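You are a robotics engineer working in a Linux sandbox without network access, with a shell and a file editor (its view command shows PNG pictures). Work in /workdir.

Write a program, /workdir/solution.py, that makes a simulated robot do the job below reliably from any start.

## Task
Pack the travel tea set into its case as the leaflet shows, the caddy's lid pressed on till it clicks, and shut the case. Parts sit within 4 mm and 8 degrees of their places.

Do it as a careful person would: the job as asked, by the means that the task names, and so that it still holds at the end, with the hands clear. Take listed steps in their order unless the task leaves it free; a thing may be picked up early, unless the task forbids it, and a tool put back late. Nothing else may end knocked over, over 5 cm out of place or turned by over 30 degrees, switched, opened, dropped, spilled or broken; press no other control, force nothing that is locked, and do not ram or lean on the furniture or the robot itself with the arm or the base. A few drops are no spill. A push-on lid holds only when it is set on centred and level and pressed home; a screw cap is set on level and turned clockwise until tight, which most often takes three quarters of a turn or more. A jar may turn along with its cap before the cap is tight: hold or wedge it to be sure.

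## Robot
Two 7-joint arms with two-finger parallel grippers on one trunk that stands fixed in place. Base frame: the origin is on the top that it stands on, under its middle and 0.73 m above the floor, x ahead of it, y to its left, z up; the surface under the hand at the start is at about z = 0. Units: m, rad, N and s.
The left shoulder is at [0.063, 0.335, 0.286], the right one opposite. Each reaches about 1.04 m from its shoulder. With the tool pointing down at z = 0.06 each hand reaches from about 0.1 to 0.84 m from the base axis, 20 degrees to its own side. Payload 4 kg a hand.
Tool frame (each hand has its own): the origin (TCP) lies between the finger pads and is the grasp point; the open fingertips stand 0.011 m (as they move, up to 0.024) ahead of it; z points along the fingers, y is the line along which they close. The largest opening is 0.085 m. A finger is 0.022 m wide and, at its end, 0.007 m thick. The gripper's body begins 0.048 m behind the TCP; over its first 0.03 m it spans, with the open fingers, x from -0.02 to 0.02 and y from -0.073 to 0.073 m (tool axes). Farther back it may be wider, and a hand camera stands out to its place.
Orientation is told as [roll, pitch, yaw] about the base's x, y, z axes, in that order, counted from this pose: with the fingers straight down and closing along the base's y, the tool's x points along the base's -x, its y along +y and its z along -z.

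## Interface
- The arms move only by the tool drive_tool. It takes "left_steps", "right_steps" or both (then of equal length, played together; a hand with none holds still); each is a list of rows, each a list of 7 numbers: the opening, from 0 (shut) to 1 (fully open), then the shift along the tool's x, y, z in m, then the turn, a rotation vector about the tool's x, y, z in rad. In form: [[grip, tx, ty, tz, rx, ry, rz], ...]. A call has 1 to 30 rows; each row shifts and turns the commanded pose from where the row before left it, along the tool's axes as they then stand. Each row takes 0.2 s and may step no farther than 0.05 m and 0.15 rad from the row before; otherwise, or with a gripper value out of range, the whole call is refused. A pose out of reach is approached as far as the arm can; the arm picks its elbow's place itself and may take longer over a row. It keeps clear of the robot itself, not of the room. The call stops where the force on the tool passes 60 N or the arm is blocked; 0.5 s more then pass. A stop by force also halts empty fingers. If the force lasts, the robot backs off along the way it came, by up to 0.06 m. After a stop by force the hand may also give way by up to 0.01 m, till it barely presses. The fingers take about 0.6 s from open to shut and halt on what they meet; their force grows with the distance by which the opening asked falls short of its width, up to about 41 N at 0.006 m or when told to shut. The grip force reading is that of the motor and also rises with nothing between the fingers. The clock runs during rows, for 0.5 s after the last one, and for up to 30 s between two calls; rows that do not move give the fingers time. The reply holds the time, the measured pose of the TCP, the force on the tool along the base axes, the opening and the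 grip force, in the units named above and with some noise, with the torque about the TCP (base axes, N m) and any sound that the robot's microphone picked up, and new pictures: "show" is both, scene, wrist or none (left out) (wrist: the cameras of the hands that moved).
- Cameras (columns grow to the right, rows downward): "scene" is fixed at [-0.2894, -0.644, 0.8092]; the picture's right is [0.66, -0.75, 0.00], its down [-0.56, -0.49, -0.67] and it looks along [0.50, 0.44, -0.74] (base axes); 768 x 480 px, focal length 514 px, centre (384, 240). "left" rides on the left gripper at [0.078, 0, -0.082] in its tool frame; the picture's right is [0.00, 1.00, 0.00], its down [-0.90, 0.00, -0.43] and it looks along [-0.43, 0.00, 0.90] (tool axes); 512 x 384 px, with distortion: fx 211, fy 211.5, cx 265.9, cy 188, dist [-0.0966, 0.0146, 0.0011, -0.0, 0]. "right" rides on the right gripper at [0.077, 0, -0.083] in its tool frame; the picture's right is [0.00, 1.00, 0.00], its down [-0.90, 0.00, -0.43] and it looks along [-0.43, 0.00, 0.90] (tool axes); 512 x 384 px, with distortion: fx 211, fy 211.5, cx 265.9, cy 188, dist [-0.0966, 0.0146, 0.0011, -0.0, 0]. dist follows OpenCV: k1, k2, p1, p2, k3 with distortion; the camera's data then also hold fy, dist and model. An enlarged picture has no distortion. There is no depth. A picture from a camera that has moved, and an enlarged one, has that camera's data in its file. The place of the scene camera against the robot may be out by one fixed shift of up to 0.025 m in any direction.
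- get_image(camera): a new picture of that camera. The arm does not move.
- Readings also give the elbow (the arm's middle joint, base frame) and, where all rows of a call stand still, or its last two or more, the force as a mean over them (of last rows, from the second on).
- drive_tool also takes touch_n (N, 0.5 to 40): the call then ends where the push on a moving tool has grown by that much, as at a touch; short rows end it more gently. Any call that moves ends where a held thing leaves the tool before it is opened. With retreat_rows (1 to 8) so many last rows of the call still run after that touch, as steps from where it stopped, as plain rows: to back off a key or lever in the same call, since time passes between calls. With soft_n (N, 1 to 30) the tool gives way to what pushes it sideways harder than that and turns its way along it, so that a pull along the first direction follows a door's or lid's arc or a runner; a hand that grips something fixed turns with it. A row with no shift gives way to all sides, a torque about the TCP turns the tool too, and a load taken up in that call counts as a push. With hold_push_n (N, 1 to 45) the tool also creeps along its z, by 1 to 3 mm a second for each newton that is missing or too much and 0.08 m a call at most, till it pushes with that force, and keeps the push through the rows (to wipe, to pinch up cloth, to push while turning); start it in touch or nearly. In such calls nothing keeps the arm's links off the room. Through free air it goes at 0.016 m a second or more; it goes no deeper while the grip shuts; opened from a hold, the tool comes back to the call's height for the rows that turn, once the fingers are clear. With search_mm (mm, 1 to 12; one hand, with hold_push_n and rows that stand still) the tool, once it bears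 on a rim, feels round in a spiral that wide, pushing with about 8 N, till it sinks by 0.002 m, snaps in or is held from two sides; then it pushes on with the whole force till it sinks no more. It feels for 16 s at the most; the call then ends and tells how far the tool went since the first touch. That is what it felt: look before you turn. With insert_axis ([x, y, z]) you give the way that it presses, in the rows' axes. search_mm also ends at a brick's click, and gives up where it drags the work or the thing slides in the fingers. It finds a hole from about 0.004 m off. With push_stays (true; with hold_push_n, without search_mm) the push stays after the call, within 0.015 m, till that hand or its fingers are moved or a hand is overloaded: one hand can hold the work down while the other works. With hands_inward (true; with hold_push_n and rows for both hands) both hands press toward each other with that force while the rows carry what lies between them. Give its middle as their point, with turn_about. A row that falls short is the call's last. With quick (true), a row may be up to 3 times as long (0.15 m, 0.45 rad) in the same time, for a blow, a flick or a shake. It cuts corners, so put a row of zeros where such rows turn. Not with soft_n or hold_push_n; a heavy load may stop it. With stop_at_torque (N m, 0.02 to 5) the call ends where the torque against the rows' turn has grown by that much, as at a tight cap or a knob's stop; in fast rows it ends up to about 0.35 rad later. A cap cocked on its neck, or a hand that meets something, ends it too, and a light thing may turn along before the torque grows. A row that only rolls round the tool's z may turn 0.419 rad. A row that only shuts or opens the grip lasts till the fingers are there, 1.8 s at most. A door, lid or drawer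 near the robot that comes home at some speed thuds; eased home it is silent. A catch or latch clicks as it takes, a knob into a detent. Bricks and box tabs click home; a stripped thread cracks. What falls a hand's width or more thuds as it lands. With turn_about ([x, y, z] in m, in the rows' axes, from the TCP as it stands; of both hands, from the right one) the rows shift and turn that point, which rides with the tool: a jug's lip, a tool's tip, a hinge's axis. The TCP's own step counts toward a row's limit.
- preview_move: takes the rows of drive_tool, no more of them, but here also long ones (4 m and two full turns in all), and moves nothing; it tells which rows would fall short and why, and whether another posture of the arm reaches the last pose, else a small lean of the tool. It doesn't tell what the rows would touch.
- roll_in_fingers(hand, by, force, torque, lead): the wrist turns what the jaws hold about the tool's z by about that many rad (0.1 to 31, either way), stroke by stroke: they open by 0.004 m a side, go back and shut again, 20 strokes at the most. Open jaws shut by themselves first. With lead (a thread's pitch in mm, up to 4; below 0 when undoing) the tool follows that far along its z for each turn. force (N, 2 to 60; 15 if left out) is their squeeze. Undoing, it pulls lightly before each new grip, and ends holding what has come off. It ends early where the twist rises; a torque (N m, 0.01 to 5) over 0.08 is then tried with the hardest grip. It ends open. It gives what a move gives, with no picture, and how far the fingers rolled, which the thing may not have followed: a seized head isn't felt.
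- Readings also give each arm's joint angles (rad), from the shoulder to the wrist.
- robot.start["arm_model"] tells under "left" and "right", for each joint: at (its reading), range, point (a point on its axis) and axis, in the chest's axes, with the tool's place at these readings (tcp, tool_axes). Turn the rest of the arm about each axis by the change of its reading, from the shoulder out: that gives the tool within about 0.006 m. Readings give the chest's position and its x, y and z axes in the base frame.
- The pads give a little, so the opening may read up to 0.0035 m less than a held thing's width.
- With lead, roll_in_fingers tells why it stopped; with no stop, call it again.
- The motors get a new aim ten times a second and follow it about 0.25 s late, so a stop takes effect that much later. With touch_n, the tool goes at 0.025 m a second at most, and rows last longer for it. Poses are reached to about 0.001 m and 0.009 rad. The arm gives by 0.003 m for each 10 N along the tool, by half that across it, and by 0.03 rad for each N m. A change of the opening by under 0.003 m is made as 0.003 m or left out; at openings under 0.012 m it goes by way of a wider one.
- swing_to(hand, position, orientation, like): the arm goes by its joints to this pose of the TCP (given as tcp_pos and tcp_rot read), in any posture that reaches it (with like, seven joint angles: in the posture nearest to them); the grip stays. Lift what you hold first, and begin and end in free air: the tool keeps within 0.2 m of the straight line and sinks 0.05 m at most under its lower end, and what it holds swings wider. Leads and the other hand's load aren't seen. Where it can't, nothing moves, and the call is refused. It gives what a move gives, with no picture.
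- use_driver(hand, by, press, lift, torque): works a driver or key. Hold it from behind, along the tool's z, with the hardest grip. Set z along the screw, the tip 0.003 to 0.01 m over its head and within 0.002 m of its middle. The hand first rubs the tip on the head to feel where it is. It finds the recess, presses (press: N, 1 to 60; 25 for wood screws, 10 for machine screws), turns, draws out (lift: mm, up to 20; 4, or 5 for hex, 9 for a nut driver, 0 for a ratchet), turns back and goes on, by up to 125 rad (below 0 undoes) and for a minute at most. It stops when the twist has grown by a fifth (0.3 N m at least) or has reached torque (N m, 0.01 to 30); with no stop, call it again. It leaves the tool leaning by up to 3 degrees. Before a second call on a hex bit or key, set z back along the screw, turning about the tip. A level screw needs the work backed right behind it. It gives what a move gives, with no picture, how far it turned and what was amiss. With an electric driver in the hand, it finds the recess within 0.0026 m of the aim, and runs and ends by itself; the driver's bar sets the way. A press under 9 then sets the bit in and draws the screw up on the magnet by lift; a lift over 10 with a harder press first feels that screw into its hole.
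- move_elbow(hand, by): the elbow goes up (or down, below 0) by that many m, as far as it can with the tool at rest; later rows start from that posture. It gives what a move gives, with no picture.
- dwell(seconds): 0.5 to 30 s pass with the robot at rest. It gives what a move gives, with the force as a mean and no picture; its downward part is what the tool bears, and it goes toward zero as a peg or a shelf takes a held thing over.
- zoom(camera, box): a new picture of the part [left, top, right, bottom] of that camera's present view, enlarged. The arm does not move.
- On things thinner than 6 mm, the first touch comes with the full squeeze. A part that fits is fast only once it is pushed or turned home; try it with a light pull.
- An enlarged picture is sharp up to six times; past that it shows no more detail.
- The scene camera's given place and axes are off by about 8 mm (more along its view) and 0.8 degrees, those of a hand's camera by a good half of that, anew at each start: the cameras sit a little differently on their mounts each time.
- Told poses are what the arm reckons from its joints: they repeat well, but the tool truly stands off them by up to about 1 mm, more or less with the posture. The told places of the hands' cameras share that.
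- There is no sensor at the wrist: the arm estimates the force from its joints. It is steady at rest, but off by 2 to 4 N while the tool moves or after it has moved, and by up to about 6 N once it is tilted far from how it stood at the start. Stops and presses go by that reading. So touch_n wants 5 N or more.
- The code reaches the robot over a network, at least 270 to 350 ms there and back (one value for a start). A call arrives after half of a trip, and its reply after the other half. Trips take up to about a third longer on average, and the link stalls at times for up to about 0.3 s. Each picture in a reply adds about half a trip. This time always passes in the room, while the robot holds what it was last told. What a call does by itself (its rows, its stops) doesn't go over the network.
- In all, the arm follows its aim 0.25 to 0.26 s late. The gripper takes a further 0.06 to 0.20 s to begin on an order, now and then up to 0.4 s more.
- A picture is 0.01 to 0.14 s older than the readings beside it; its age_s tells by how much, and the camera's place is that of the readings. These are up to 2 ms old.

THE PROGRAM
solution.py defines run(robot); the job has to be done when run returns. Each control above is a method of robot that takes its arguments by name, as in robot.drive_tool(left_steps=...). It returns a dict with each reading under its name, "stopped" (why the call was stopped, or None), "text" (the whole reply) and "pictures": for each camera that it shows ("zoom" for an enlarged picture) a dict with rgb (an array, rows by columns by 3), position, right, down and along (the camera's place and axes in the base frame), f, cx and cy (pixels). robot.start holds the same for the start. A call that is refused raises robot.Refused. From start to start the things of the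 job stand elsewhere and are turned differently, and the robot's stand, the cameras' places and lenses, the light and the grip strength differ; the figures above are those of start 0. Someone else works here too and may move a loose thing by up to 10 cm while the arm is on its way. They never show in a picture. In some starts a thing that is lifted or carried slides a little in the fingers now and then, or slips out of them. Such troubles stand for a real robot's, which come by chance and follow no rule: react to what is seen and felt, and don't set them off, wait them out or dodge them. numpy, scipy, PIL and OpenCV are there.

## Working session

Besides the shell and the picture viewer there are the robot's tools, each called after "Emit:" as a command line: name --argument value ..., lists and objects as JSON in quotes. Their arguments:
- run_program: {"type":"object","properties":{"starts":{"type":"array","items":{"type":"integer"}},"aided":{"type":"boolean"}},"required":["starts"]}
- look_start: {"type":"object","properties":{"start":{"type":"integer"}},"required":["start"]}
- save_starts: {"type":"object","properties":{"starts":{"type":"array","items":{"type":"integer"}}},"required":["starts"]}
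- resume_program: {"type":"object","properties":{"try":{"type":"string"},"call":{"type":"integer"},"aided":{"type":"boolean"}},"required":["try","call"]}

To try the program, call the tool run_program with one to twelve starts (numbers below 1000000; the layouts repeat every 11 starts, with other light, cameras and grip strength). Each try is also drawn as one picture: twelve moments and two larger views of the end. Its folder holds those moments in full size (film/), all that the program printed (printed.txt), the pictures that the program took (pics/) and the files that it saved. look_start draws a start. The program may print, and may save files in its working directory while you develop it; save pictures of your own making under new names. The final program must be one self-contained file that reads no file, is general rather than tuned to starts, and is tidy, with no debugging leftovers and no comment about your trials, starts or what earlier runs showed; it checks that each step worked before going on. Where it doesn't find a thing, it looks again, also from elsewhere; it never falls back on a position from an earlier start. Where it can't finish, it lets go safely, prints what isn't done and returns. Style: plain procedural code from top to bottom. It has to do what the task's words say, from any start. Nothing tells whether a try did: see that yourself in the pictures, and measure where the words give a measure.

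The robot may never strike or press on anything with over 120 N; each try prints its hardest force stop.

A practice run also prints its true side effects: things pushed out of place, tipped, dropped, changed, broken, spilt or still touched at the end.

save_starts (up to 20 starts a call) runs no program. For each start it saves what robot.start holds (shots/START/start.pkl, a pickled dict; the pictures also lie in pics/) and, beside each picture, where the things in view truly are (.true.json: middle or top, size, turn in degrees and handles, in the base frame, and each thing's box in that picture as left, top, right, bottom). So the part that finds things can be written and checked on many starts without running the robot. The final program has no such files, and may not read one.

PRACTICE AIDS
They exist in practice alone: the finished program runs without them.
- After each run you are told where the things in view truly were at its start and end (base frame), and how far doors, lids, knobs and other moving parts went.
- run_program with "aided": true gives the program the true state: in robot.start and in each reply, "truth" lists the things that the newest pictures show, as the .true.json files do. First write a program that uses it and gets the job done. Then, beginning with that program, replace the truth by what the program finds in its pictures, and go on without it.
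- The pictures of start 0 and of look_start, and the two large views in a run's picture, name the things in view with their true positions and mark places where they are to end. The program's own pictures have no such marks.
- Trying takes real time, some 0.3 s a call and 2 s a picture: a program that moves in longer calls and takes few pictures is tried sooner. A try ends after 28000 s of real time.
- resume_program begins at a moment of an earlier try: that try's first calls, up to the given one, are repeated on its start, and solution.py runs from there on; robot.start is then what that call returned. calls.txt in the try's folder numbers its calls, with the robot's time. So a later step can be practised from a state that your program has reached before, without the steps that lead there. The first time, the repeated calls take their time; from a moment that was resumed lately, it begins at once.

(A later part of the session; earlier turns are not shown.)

View /workdir/pics/m0.png

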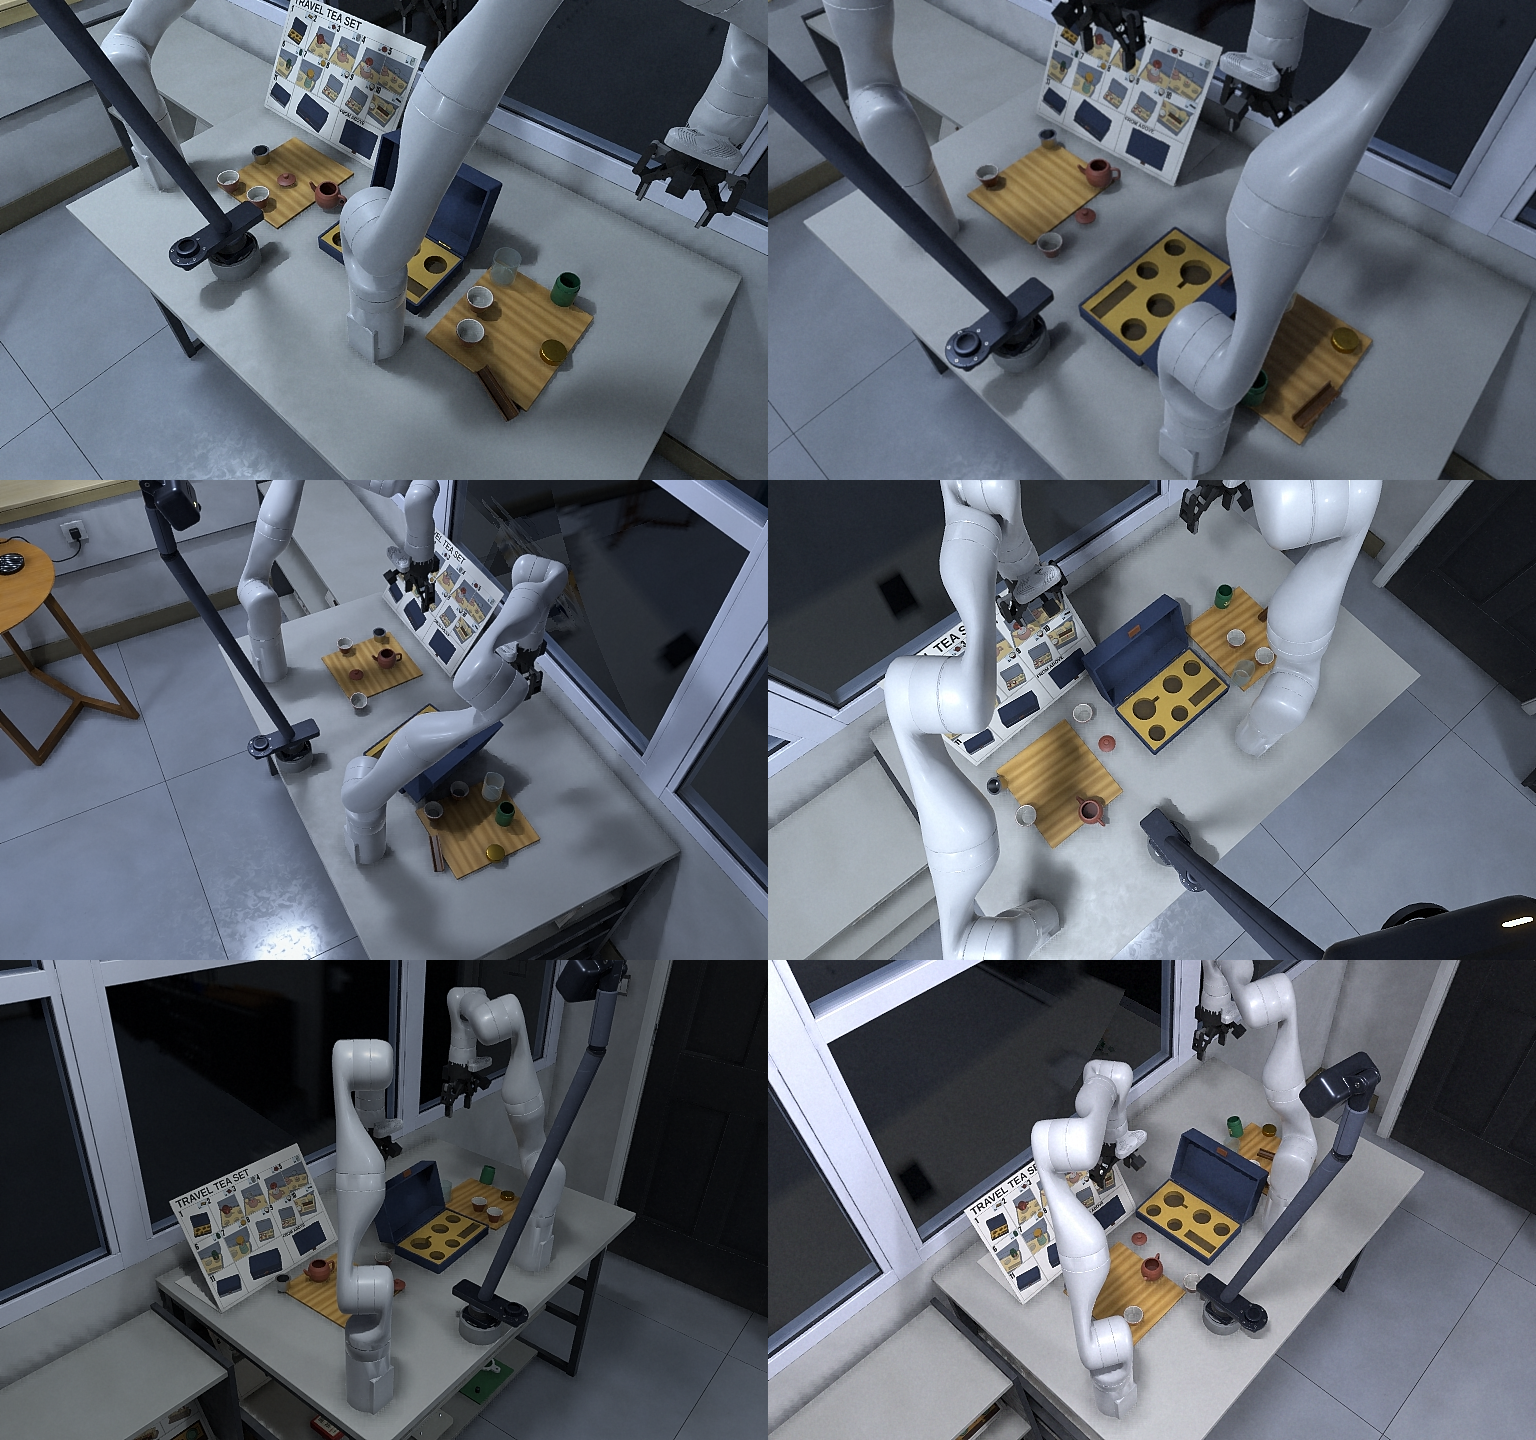

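View /workdir/pics/m1.png

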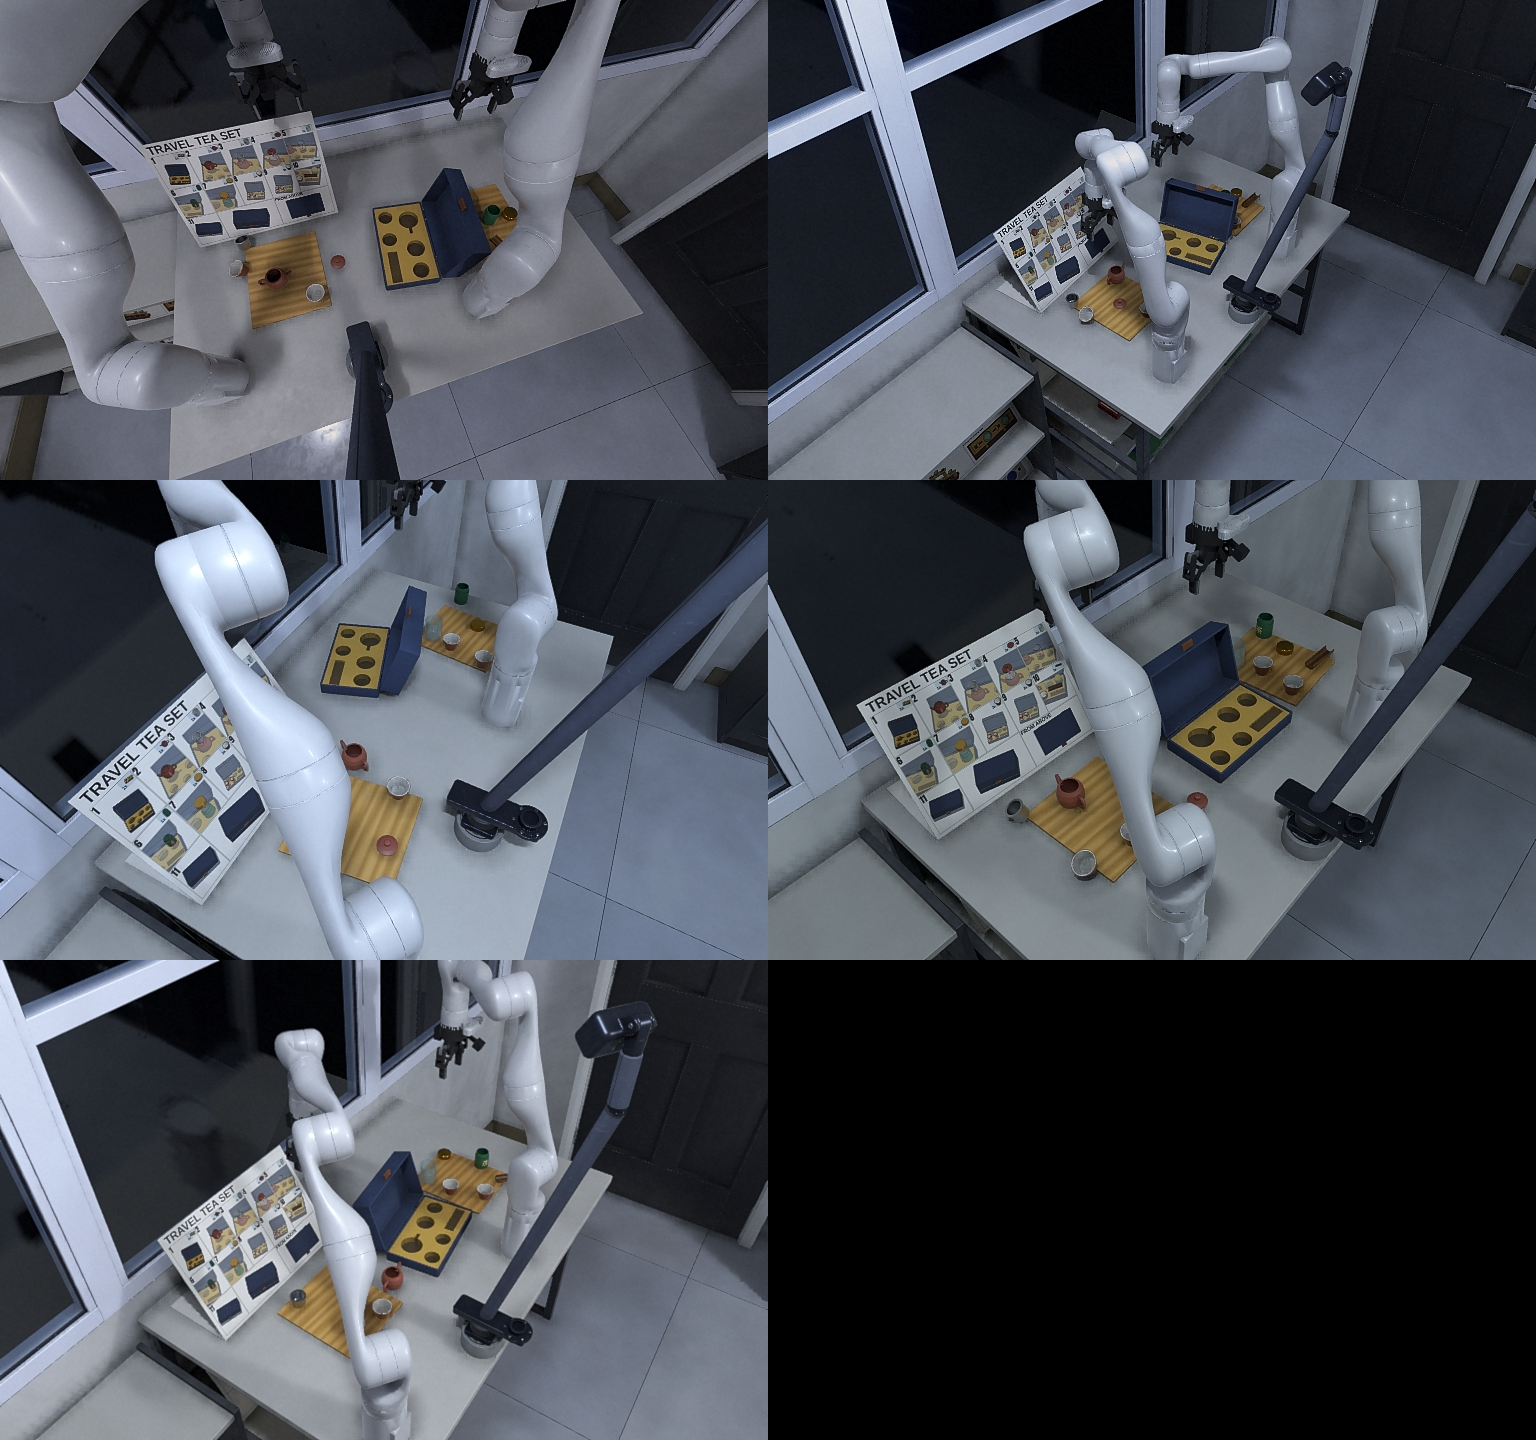

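Emit:
look_start --start 8

```text
time_s: 0.0
left_tcp_pos: [0.5443, -0.0011, 0.32]
left_tcp_rot: [0.0, 0.0, 0.0]
left_wrist_force: [0.0, 0.0, 0.0]
left_moment: [0.0, 0.0, 0.0]
left_opening: 0.0851
left_finger_force: 0.0
left_joint angles: [0.541, 0.712, -0.15, 0.787, 0.099, 1.646, 2.494]
left_elbow: [0.298, 0.1929, 0.605]
right_tcp_pos: [0.46, -0.5956, 0.2986]
right_tcp_rot: [-0.002, 0.0, 0.0]
right_wrist_force: [0.0, 0.0, 0.0]
right_moment: [0.0, 0.0, 0.0]
right_opening: 0.0851
right_finger_force: 0.1
right_joint angles: [-0.253, 0.443, 0.532, 1.363, -0.222, 1.395, -2.36]
right_elbow: [0.236, -0.3821, 0.665]
chest position: [0.0001, -0.0001, 0.2858]
chest axes: [[1.0, 0.0, 0.0], [0.0, 1.0, 0.0], [0.0, 0.0, 1.0]]
pictures: runs/002_start8/pics/000_scene.png, runs/002_start8/pics/000_right.png, runs/002_start8/pics/000_left.png
```

```bash
mkdir -p /workdir/dev; cd /workdir; cat > solution.py <<'EOF'
import numpy as np
from scipy.spatial.transform import Rotation as Rot
R0=np.diag([-1.,1,-1])
def rot_of(rpy): return Rot.from_euler('xyz',rpy).as_matrix()@R0
def rpy_of(R): return Rot.from_matrix(R@R0).as_euler('xyz')
def move(robot,st,hand,p,R,grip=1,**kw):
    p0=np.array(st[hand+'_tcp_pos']);Ra=rot_of(st[hand+'_tcp_rot'])
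    rv=Rot.from_matrix(Ra.T@R).as_rotvec()
    n=int(max(1,np.ceil(np.linalg.norm(p-p0)/0.045),np.ceil(np.linalg.norm(rv)/0.14)))
    rows=[];Rc=Ra
    for i in range(n):
        rows.append([grip]+list(Rc.T@(p-p0)/n)+list(rv/n));Rc=Rc@Rot.from_rotvec(rv/n).as_matrix()
    r=robot.drive_tool(**{hand+'_steps':[[float(x) for x in r] for r in rows]},**kw)
    print(r['text'])
    return r
def run(robot):
    st=robot.start
    print(st.keys())
    st=move(robot,st,'left',np.array([0.42,0.25,0.36]),rot_of([0,0,0]))
    st=move(robot,st,'left',np.array([0.35,0.25,0.33]),rot_of([0,-0.6,0]),show='wrist')
    p=st['pictures']['left'];print({k:v for k,v in p.items() if k!='rgb'})
    for box in ([100,50,430,300],[100,60,270,190],[260,60,430,190],[100,160,270,290],[260,160,430,290]):
        z=robot.zoom(camera='left',box=box)
        print(z['text'],z['pictures']['zoom']['rgb'].shape,{k:v for k,v in z['pictures']['zoom'].items() if k!='rgb'})
    st=move(robot,st,'right',np.array([0.25,-0.14,0.22]),rot_of([0,-0.44,0]),show='both')
    z=robot.zoom(camera='right',box=[130,60,400,260])
EOF
```

```text
(no output)
```

Emit:
run_program --starts '[9]' --aided true

```text
start 9: the program ran to its end; ended at 11 s after 9 calls; force stops 0; side effects: none; picture: runs/003_start9/film.png
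truly, at the start (base frame, m): travel tea case middle [0.282, -0.137, 0.015], turned -92.0 degrees; little clay pot middle [0.409, 0.235, 0.032], turned 174.0 degrees; infuser basket middle [0.461, 0.329, 0.021], turned -70.0 degrees; clay pot lid middle [0.217, 0.067, 0.012], turned -53.0 degrees; glass tea pitcher middle [0.422, -0.341, 0.039], turned -86.0 degrees; small tea caddy middle [0.433, -0.491, 0.036], turned 169.0 degrees; small clay cup middle [0.271, 0.328, 0.021], turned -76.0 degrees; small clay cup middle [0.249, 0.225, 0.024], turned 141.0 degrees; small clay cup middle [0.254, -0.343, 0.024], turned -86.0 degrees; small clay cup middle [0.349, -0.357, 0.024], turned 146.0 degrees; bamboo tea scoop middle [0.266, -0.49, 0.016], turned -93.0 degrees; caddy lid middle [0.354, -0.468, 0.016], turned -64.0 degrees; travel tea case lid middle [0.418, -0.142, 0.093], turned to 108.0 degrees (shut 0.0, open 108.0); second tea set board middle [0.346, -0.407, 0.004], turned -86.0 degrees; tea set leaflet middle [0.625, 0.256, 0.133], turned -92.0 degrees; first tea set board middle [0.337, 0.214, 0.004], turned -89.0 degrees
truly, at the end (base frame, m): travel tea case middle [0.282, -0.137, 0.015], turned -92.0 degrees; little clay pot middle [0.409, 0.235, 0.032], turned 174.0 degrees; infuser basket middle [0.461, 0.329, 0.021], turned -70.0 degrees; clay pot lid middle [0.217, 0.067, 0.012], turned -53.0 degrees; glass tea pitcher middle [0.422, -0.341, 0.039], turned -86.0 degrees; small tea caddy middle [0.433, -0.491, 0.036], turned 169.0 degrees; small clay cup middle [0.271, 0.328, 0.021], turned -76.0 degrees; small clay cup middle [0.249, 0.225, 0.024], turned 141.0 degrees; small clay cup middle [0.254, -0.343, 0.024], turned -86.0 degrees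; small clay cup middle [0.349, -0.357, 0.024], turned 146.0 degrees; bamboo tea scoop middle [0.266, -0.49, 0.016], turned -93.0 degrees; caddy lid middle [0.354, -0.468, 0.016], turned -64.0 degrees; travel tea case lid middle [0.418, -0.142, 0.093], turned to 108.0 degrees (shut 0.0, open 108.0); first tea set board middle [0.337, 0.214, 0.004], turned -89.0 degrees; second tea set board middle [0.346, -0.407, 0.004], turned -86.0 degrees; tea set leaflet middle [0.625, 0.256, 0.133], turned -92.0 degrees
truly, parts that move: travel tea case lid turns from 0 (shut) to 108 (open) degrees: 108 at the start, 108 to 108 on the way, 108 at the end
wn': array([ 0.4972, -0.001 ,  0.8676]), 'along': array([ 0.8676,  0.0015, -0.4972]), 'f': 211.0, 'cx': 265.9, 'cy': 188.0, 'fy': 211.5, 'dist': array([-0.0966,  0.0146,  0.0011, -0.    ,  0.    ]), 'model': 'radial', 'age_s': 0.091}
1.39 times; it has an f, cx and cy of its own (384, 512, 3) {'position': array([0.24  , 0.2507, 0.3542]), 'right': array([-7.0e-04,  1.0e+00,  1.8e-03]), 'down': array([ 0.4988, -0.0012,  0.8667]), 'along': array([ 0.8667,  0.0015, -0.4988]), 'f': 293.9, 'cx': 257.4, 'cy': 214.1, 'age_s': 0.075}
2.67 times; it has an f, cx and cy of its own (384, 512, 3) {'position': array([0.2401, 0.2507, 0.3541]), 'right': array([-5.0e-04,  1.0e+00,  1.8e-03]), 'down': array([ 0.4991, -0.0014,  0.8665]), 'along': array([ 0.8665,  0.0013, -0.4991]), 'f': 563.9, 'cx': 495.6, 'cy': 378.5, 'age_s': 0.094}
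2.68 times; it has an f, cx and cy of its own (384, 512, 3) {'position': array([0.2401, 0.2507, 0.3541]), 'right': array([-5.0e-04,  1.0e+00,  1.8e-03]), 'down': array([ 0.4991, -0.0014,  0.8666]), 'along': array([ 0.8666,  0.0014, -0.499 ]), 'f': 564.7, 'cx': 21.2, 'cy': 378.5, 'age_s': 0.078}
2.73 times; it has an f, cx and cy of its own (384, 512, 3) {'position': array([0.2401, 0.2507, 0.3542]), 'right': array([-5.0e-04,  1.0e+00,  1.8e-03]), 'down': array([ 0.4989, -0.0014,  0.8666]), 'along': array([ 0.8666,  0.0013, -0.4989]), 'f': 576.7, 'cx': 496.9, 'cy': 81.9, 'age_s': 0.093}
2.74 times; it has an f, cx and cy of its own (384, 512, 3) {'position': array([0.2401, 0.2507, 0.3542]), 'right': array([-5.0e-04,  1.0e+00,  1.9e-03]), 'down': array([ 0.499 , -0.0014,  0.8666]), 'along': array([ 0.8666,  0.0013, -0.499 ]), 'f': 577.6, 'cx': 20.0, 'cy': 81.7, 'age_s': 0.097}
time_s: 10.1
left_tcp_pos: [0.3503, 0.2508, 0.3296]
left_tcp_rot: [0.002, -0.604, 0.0]
left_wrist_force: [1.8, -0.5, -0.9]
left_moment: [0.08, -0.18, -0.03]
left_opening: 0.0853
left_finger_force: 0.1
left_joint angles: [-0.073, -0.438, -0.363, 2.244, 0.033, 0.728, 2.819]
left_elbow: [-0.1201, 0.323, 0.6661]
right_tcp_pos: [0.2502, -0.1396, 0.2206]
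right_tcp_rot: [0.0, -0.438, 0.002]
right_wrist_force: [-0.3, 0.1, -0.4]
right_moment: [0.14, -0.06, -0.03]
right_opening: 0.0853
right_finger_force: 0.2
right_joint angles: [-0.375, -0.445, -1.154, 2.347, -0.152, 0.67, 2.443]
right_elbow: [-0.117, -0.27, 0.663]
right joints allow a turn about the tool's z of: [2.269, -1.396]
chest position: [-0.0001, 0.0002, 0.2858]
chest axes: [[1.0, 0.0, 0.0], [0.0, 1.0, 0.0], [0.0, 0.0, 1.0]]
```

```bash
cd /workdir/runs/003_start9; ls -R; cat calls.txt; head -40 printed.txt
```

```text
.:
calls.txt
film
film.png
pics
printed.txt
solution.py

./film:
00_0s.png
01_0s.png
02_6s.png
03_6s.png
04_6s.png
05_6s.png
06_10s.png
07_10s.png
08_10s.png
09_10s.png
10_11s.png
11_11s.png

./pics:
000_left.json
000_left.png
000_right.json
000_right.png
000_scene.json
000_scene.png
002_left.json
002_left.png
003_zoom.json
003_zoom.png
004_zoom.json
004_zoom.png
006_zoom.json
006_zoom.png
007_zoom.json
007_zoom.png
008_zoom.json
008_zoom.png
009_right.json
009_right.png
009_scene.json
009_scene.png
010_zoom.json
010_zoom.png
1 2.5 s drive_tool
2 4.5 s drive_tool
3 5.0 s zoom
4 5.5 s zoom
5 6.0 s zoom
6 6.6 s zoom
7 7.1 s zoom
8 10.1 s drive_tool
9 10.8 s zoom
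dict_keys(['stopped', 'text', 'time_s', 'left_tcp_pos', 'left_tcp_rot', 'left_wrist_force', 'left_moment', 'left_opening', 'left_finger_force', 'left_joint angles', 'left_elbow', 'right_tcp_pos', 'right_tcp_rot', 'right_wrist_force', 'right_moment', 'right_opening', 'right_finger_force', 'right_joint angles', 'right_elbow', 'chest position', 'chest axes', 'truth', 'pictures', 'arm_model'])
time_s: 2.5
left_tcp_pos: [0.4198, 0.2491, 0.3602]
left_tcp_rot: [0.0, 0.0, 0.0]
left_wrist_force: [0.2, -2.0, -0.5]
left_moment: [0.4, 0.03, 0.04]
left_opening: 0.0853
left_finger_force: 0.0
left_joint angles: [-0.164, 0.161, -0.457, 1.531, 0.072, 1.468, 2.847]
left_elbow: [0.123, 0.3461, 0.702]
right_tcp_pos: [0.4704, -0.2726, 0.26]
right_tcp_rot: [0.0, 0.0, 0.0]
right_wrist_force: [0.1, 0.0, 0.0]
right_moment: [0.01, 0.01, 0.01]
right_opening: 0.0853
right_finger_force: 0.0
right_joint angles: [-0.52, 0.459, -0.965, 1.639, 0.394, 1.253, 2.618]
right_elbow: [0.2141, -0.4269, 0.6649]
left joints allow a turn about the tool's z of: [0.175, -5.934]
chest position: [-0.0001, 0.0002, 0.2858]
chest axes: [[1.0, 0.0, 0.0], [0.0, 1.0, 0.0], [0.0, 0.0, 1.0]]
time_s: 4.5
left_tcp_pos: [0.3502, 0.2508, 0.3296]
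left_tcp_rot: [0.001, -0.605, 0.0]
left_wrist_force: [1.7, -0.7, -1.0]
left_moment: [0.12, -0.22, 0.01]
left_opening: 0.0853
left_finger_force: 0.0
left_joint angles: [-0.073, -0.438, -0.365, 2.246, 0.033, 0.728, 2.819]
left_elbow: [-0.1211, 0.3231, 0.666]
right_tcp_pos: [0.4704, -0.2725, 0.2599]
right_tcp_rot: [0.0, 0.0, 0.0]
right_wrist_force: [0.0, 0.1, -0.1]
right_moment: [-0.01, 0.01, 0.0]
right_opening: 0.0853
right_finger_force: 0.1
right_joint angles: [-0.52, 0.459, -0.967, 1.639, 0.394, 1.253, 2.618]
right_elbow: [0.214, -0.428, 0.6649]
left joints allow a turn about the tool's z of: [1.92, -2.967]
chest position: [-0.0001, 0.0002, 0.2858]
```

View /workdir/runs/003_start9/film.png

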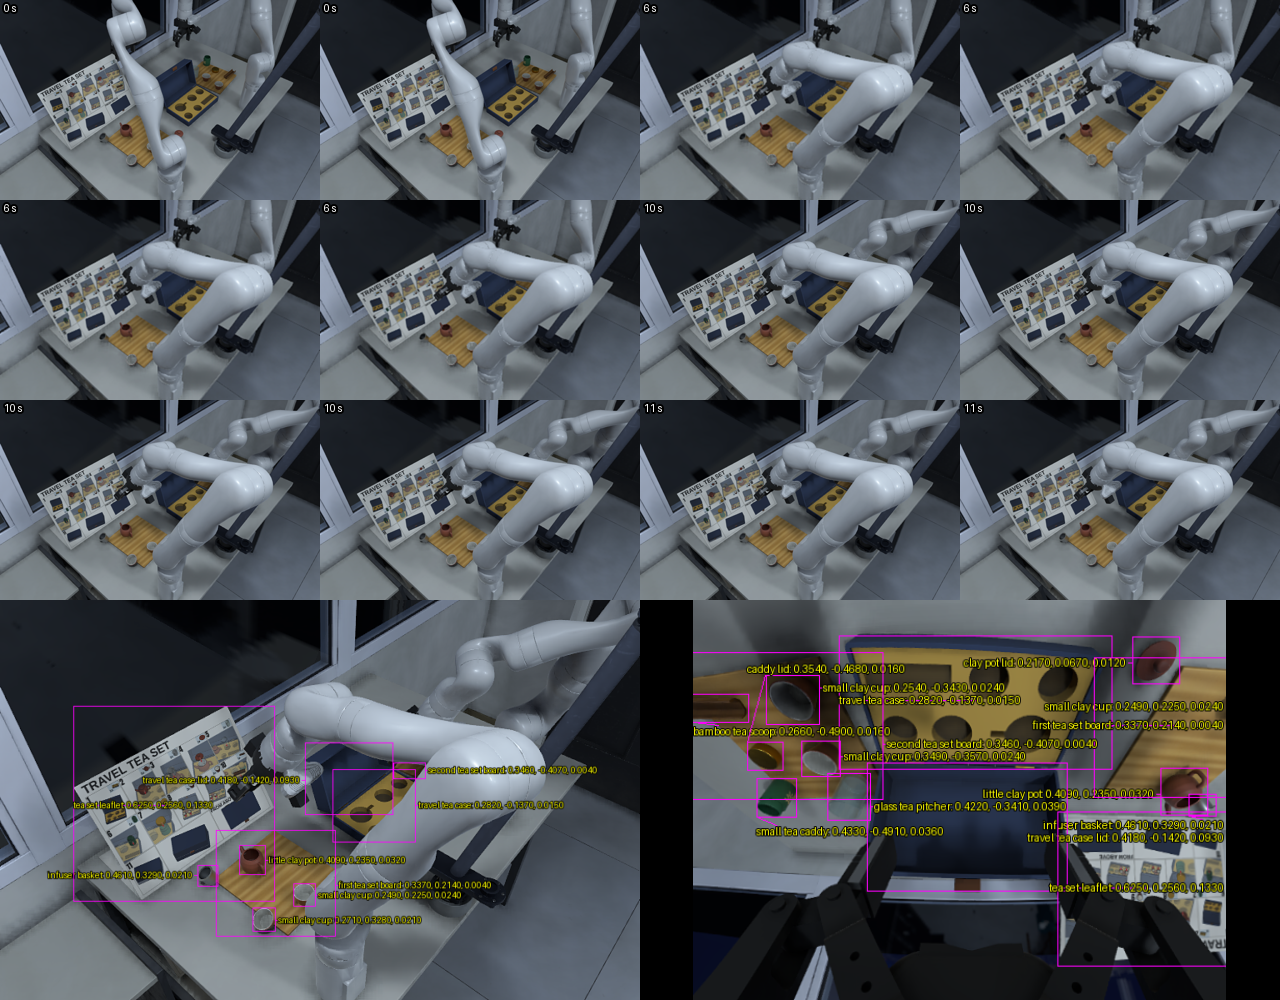

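```bash
cd /workdir/runs/003_start9/pics; python3 -c "
from PIL import Image
W=Image.new('RGB',(1536,1152))
for f,(i,j) in {'008':(0,0),'007':(1,0),'006':(0,1),'004':(1,1)}.items():
    W.paste(Image.open(f+'_zoom.png').rotate(180).resize((768,576),Image.LANCZOS),(i*768,j*576))
W.save('/workdir/pics/a.png')"
```

```text
(no output)
```

View /workdir/pics/a.png

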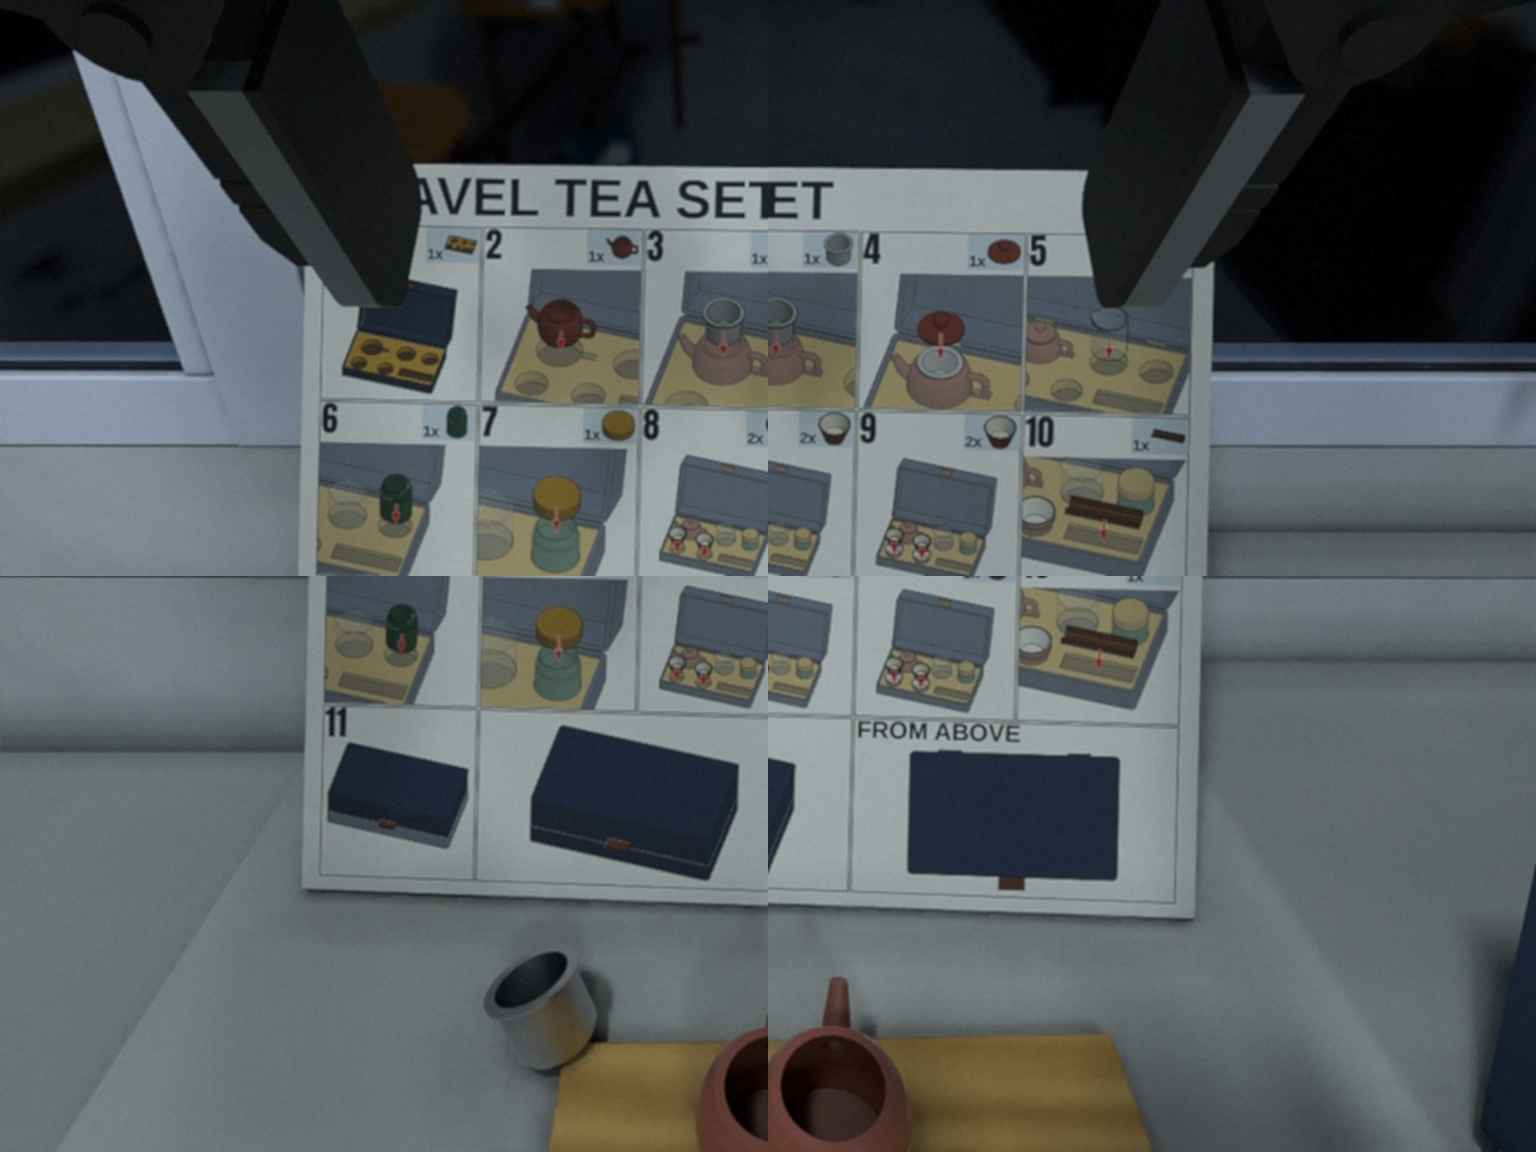

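```bash
cd /workdir; cat > dev/xlib.py <<'EOF'
import numpy as np, pickle
from scipy.spatial.transform import Rotation as Rot
R0=np.diag([-1.,1,-1])
def rot_of(rpy): return Rot.from_euler('xyz',rpy).as_matrix()@R0
def rpy_of(R): return Rot.from_matrix(R@R0).as_euler('xyz')
def move(robot,st,hand,p,R,grip=1,**kw):
    p=np.array(p,float)
    p0=np.array(st[hand+'_tcp_pos']);Ra=rot_of(st[hand+'_tcp_rot'])
    rv=Rot.from_matrix(Ra.T@R).as_rotvec()
    n=int(max(1,np.ceil(np.linalg.norm(p-p0)/0.045),np.ceil(np.linalg.norm(rv)/0.14)))
    rows=[];Rc=Ra
    for i in range(n):
        rows.append([grip]+list(Rc.T@(p-p0)/n)+list(rv/n));Rc=Rc@Rot.from_rotvec(rv/n).as_matrix()
    r=robot.drive_tool(**{hand+'_steps':[[float(x) for x in r] for r in rows]},**kw)
    print(hand,p.round(3),r[hand+'_tcp_pos'],r[hand+'_tcp_rot'],r[hand+'_joint angles'],r['stopped'])
    return r
def proj(c,P):
    d=np.array(P)-c['position'];z=d@c['along'];x=d@c['right']/z;y=d@c['down']/z
    if 'dist' in c:
        k=c['dist'];r2=x*x+y*y;s=1+k[0]*r2+k[1]*r2*r2
        return np.array([c['f']*x*s+c['cx'],c['fy']*y*s+c['cy']])
    return np.array([c['f']*x+c['cx'],c['f']*y+c['cy']])
def zoom_at(robot,hand,pic,P,rad):
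    u=proj(pic,P);w=pic['f']*rad/np.linalg.norm(np.array(P)-pic['position'])
    return robot.zoom(camera=hand,box=[float(u[0]-w*4/3),float(u[1]-w),float(u[0]+w*4/3),float(u[1]+w)])['pictures']['zoom']
CAM=np.array([0.078,0,-0.082]);ALONG=np.array([-0.431,0,0.902])
def campose(P,dist,pitch,yaw):
    R=rot_of([0,pitch,yaw]);return np.array(P)-dist*R@ALONG-R@CAM,R
EOF
cat dev/xlib.py > solution.py; cat >> solution.py <<'EOF'
def run(robot):
    st=robot.start
    out={}
    st=move(robot,st,'left',[0.42,0.25,0.36],rot_of([0,0,0]))
    st=move(robot,st,'left',[0.41,0.25,0.34],rot_of([0,-0.65,0]),show='wrist')
    pic=st['pictures']['left']
    for j,(x,z) in enumerate([(0.615,0.195),(0.585,0.12)]):
        for i in range(5):
            if (j,i) in ((0,0),): continue
            out[f'leaf{j}{i}']=zoom_at(robot,'left',pic,[x,0.256+0.16-0.08*i,z],0.05)
    st=move(robot,st,'left',[0.35,0.25,0.3],rot_of([0,0,0]))
    T={'pot':[0.409,0.235,0.032],'inf':[0.461,0.329,0.021],'plid':[0.217,0.067,0.012],'cup':[0.249,0.225,0.024]}
    for k,P in T.items():
        st=move(robot,st,'left',*campose(P,0.24,0.44 if k in('plid','cup') else 0.1,0),show='wrist')
        out[k]=zoom_at(robot,'left',st['pictures']['left'],P,0.055 if k=='pot' else 0.04)
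    st=move(robot,st,'left',[0.35,0.25,0.3],rot_of([0,0,0]))
    P=[0.282,-0.137,0.03]
    st=move(robot,st,'right',*campose(P,0.33,0.44,0),show='wrist')
    out['case']=zoom_at(robot,'right',st['pictures']['right'],P,0.11)
    T={'pit':[0.422,-0.341,0.039],'cad':[0.433,-0.491,0.036],'clid':[0.354,-0.468,0.016],'scoop':[0.266,-0.49,0.016]}
    for k,P in T.items():
        st=move(robot,st,'right',*campose(P,0.3,0.44,0),show='wrist')
        out[k]=zoom_at(robot,'right',st['pictures']['right'],P,0.05)
    pickle.dump(out,open('out.pkl','wb'))
EOF
```

```text
(no output)
```

Emit:
run_program --starts '[9]'

```text
start 9: the program ran to its end; ended at 38 s after 31 calls; force stops 0; side effects: none; picture: runs/004_start9/film.png
truly, at the start (base frame, m): travel tea case middle [0.282, -0.137, 0.015], turned -92.0 degrees; little clay pot middle [0.409, 0.235, 0.032], turned 174.0 degrees; infuser basket middle [0.461, 0.329, 0.021], turned -70.0 degrees; clay pot lid middle [0.217, 0.067, 0.012], turned -53.0 degrees; glass tea pitcher middle [0.422, -0.341, 0.039], turned -86.0 degrees; small tea caddy middle [0.433, -0.491, 0.036], turned 169.0 degrees; small clay cup middle [0.271, 0.328, 0.021], turned -76.0 degrees; small clay cup middle [0.249, 0.225, 0.024], turned 141.0 degrees; small clay cup middle [0.254, -0.343, 0.024], turned -86.0 degrees; small clay cup middle [0.349, -0.357, 0.024], turned 146.0 degrees; bamboo tea scoop middle [0.266, -0.49, 0.016], turned -93.0 degrees; caddy lid middle [0.354, -0.468, 0.016], turned -64.0 degrees; travel tea case lid middle [0.418, -0.142, 0.093], turned to 108.0 degrees (shut 0.0, open 108.0); second tea set board middle [0.346, -0.407, 0.004], turned -86.0 degrees; tea set leaflet middle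 [0.625, 0.256, 0.133], turned -92.0 degrees; first tea set board middle [0.337, 0.214, 0.004], turned -89.0 degrees
truly, at the end (base frame, m): travel tea case middle [0.282, -0.137, 0.015], turned -92.0 degrees; little clay pot middle [0.409, 0.235, 0.032], turned 174.0 degrees; infuser basket middle [0.461, 0.329, 0.021], turned -70.0 degrees; clay pot lid middle [0.217, 0.067, 0.012], turned -53.0 degrees; glass tea pitcher middle [0.422, -0.341, 0.039], turned -86.0 degrees; small tea caddy middle [0.433, -0.491, 0.036], turned 169.0 degrees; small clay cup middle [0.271, 0.328, 0.021], turned -76.0 degrees; small clay cup middle [0.249, 0.225, 0.024], turned 141.0 degrees; small clay cup middle [0.254, -0.343, 0.024], turned -86.0 degrees; small clay cup middle [0.349, -0.357, 0.024], turned 146.0 degrees; bamboo tea scoop middle [0.266, -0.49, 0.016], turned -93.0 degrees; caddy lid middle [0.354, -0.468, 0.016], turned -64.0 degrees; second tea set board middle [0.346, -0.407, 0.004], turned -86.0 degrees; first tea set board middle [0.337, 0.214, 0.004], turned -89.0 degrees; tea set leaflet middle [0.625, 0.256, 0.133], turned -92.0 degrees; travel tea case lid middle [0.418, -0.142, 0.093], turned to 108.0 degrees (shut 0.0, open 108.0)
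truly, parts that move: travel tea case lid turns from 0 (shut) to 108 (open) degrees: 108 at the start, 108 to 108 on the way, 108 at the end
left [0.42 0.25 0.36] [0.4193, 0.2503, 0.3602] [-0.002, -0.002, 0.002] [-0.169, 0.157, -0.457, 1.534, 0.068, 1.466, 2.85] None
left [0.41 0.25 0.34] [0.4106, 0.2493, 0.3397] [-0.002, -0.649, 0.002] [-0.136, -0.3, -0.403, 2.175, 0.098, 0.62, 2.791] None
left [0.35 0.25 0.3 ] [0.3496, 0.2505, 0.3002] [0.0, 0.0, -0.004] [-0.079, 0.012, -0.344, 1.871, 0.005, 1.258, 2.878] None
left [0.397 0.235 0.168] [0.3969, 0.2357, 0.1675] [0.005, 0.101, -0.002] [-0.009, 0.372, -0.342, 1.929, 0.117, 0.962, 2.754] None
left [0.449 0.329 0.157] [0.4484, 0.3296, 0.1572] [-0.002, 0.105, 0.005] [-0.265, 0.473, -0.367, 1.815, 0.185, 0.993, 2.953] None
left [0.251 0.067 0.145] [0.2518, 0.067, 0.1441] [0.002, 0.433, 0.002] [0.314, 0.567, -0.531, 1.88, -0.038, 1.066, 2.347] None
left [0.283 0.225 0.157] [0.2834, 0.2234, 0.1558] [-0.004, 0.443, -0.002] [-0.068, 0.454, -0.475, 2.011, 0.033, 1.133, 2.716] None
left [0.35 0.25 0.3 ] [0.349, 0.2507, 0.2994] [-0.002, 0.002, -0.004] [-0.209, 0.017, -0.475, 1.871, 0.007, 1.255, 2.876] None
right [ 0.316 -0.137  0.252] [0.315, -0.1366, 0.2525] [0.002, 0.443, 0.005] [-0.173, 0.571, -0.991, 1.651, 0.154, 1.482, 2.293] None
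right [ 0.456 -0.341  0.231] [0.4557, -0.3407, 0.2324] [0.0, 0.438, -0.003] [-0.48, 0.764, -0.885, 1.346, 0.414, 1.702, 2.731] None
right [ 0.467 -0.491  0.228] [0.4665, -0.4923, 0.2285] [0.006, 0.439, -0.003] [-0.691, 0.829, -0.841, 1.204, 0.548, 1.787, 3.035] None
right [ 0.388 -0.468  0.208] [0.3886, -0.4686, 0.2083] [-0.003, 0.442, 0.002] [-0.841, 0.728, -0.955, 1.562, 0.531, 1.614, 2.925] None
right [ 0.3   -0.49   0.208] [0.2997, -0.4903, 0.2089] [-0.005, 0.436, 0.002] [-1.173, 0.707, -1.234, 1.82, 0.607, 1.583, 2.861] None
```

```bash
cd /workdir/runs/004_start9; python3 -c "
from PIL import Image
import pickle
o=pickle.load(open('out.pkl','rb'))
for name,ks in (('a',[k for k in o if k.startswith('leaf')]),('b',[k for k in o if not k.startswith('leaf')])):
    W=Image.new('RGB',(1536,1152))
    for n,k in enumerate(ks):
        W.paste(Image.fromarray(o[k]['rgb']).rotate(180),(n%3*512,n//3*384))
    W.save(f'/workdir/pics/{name}.png')"
```

```text
(no output)
```

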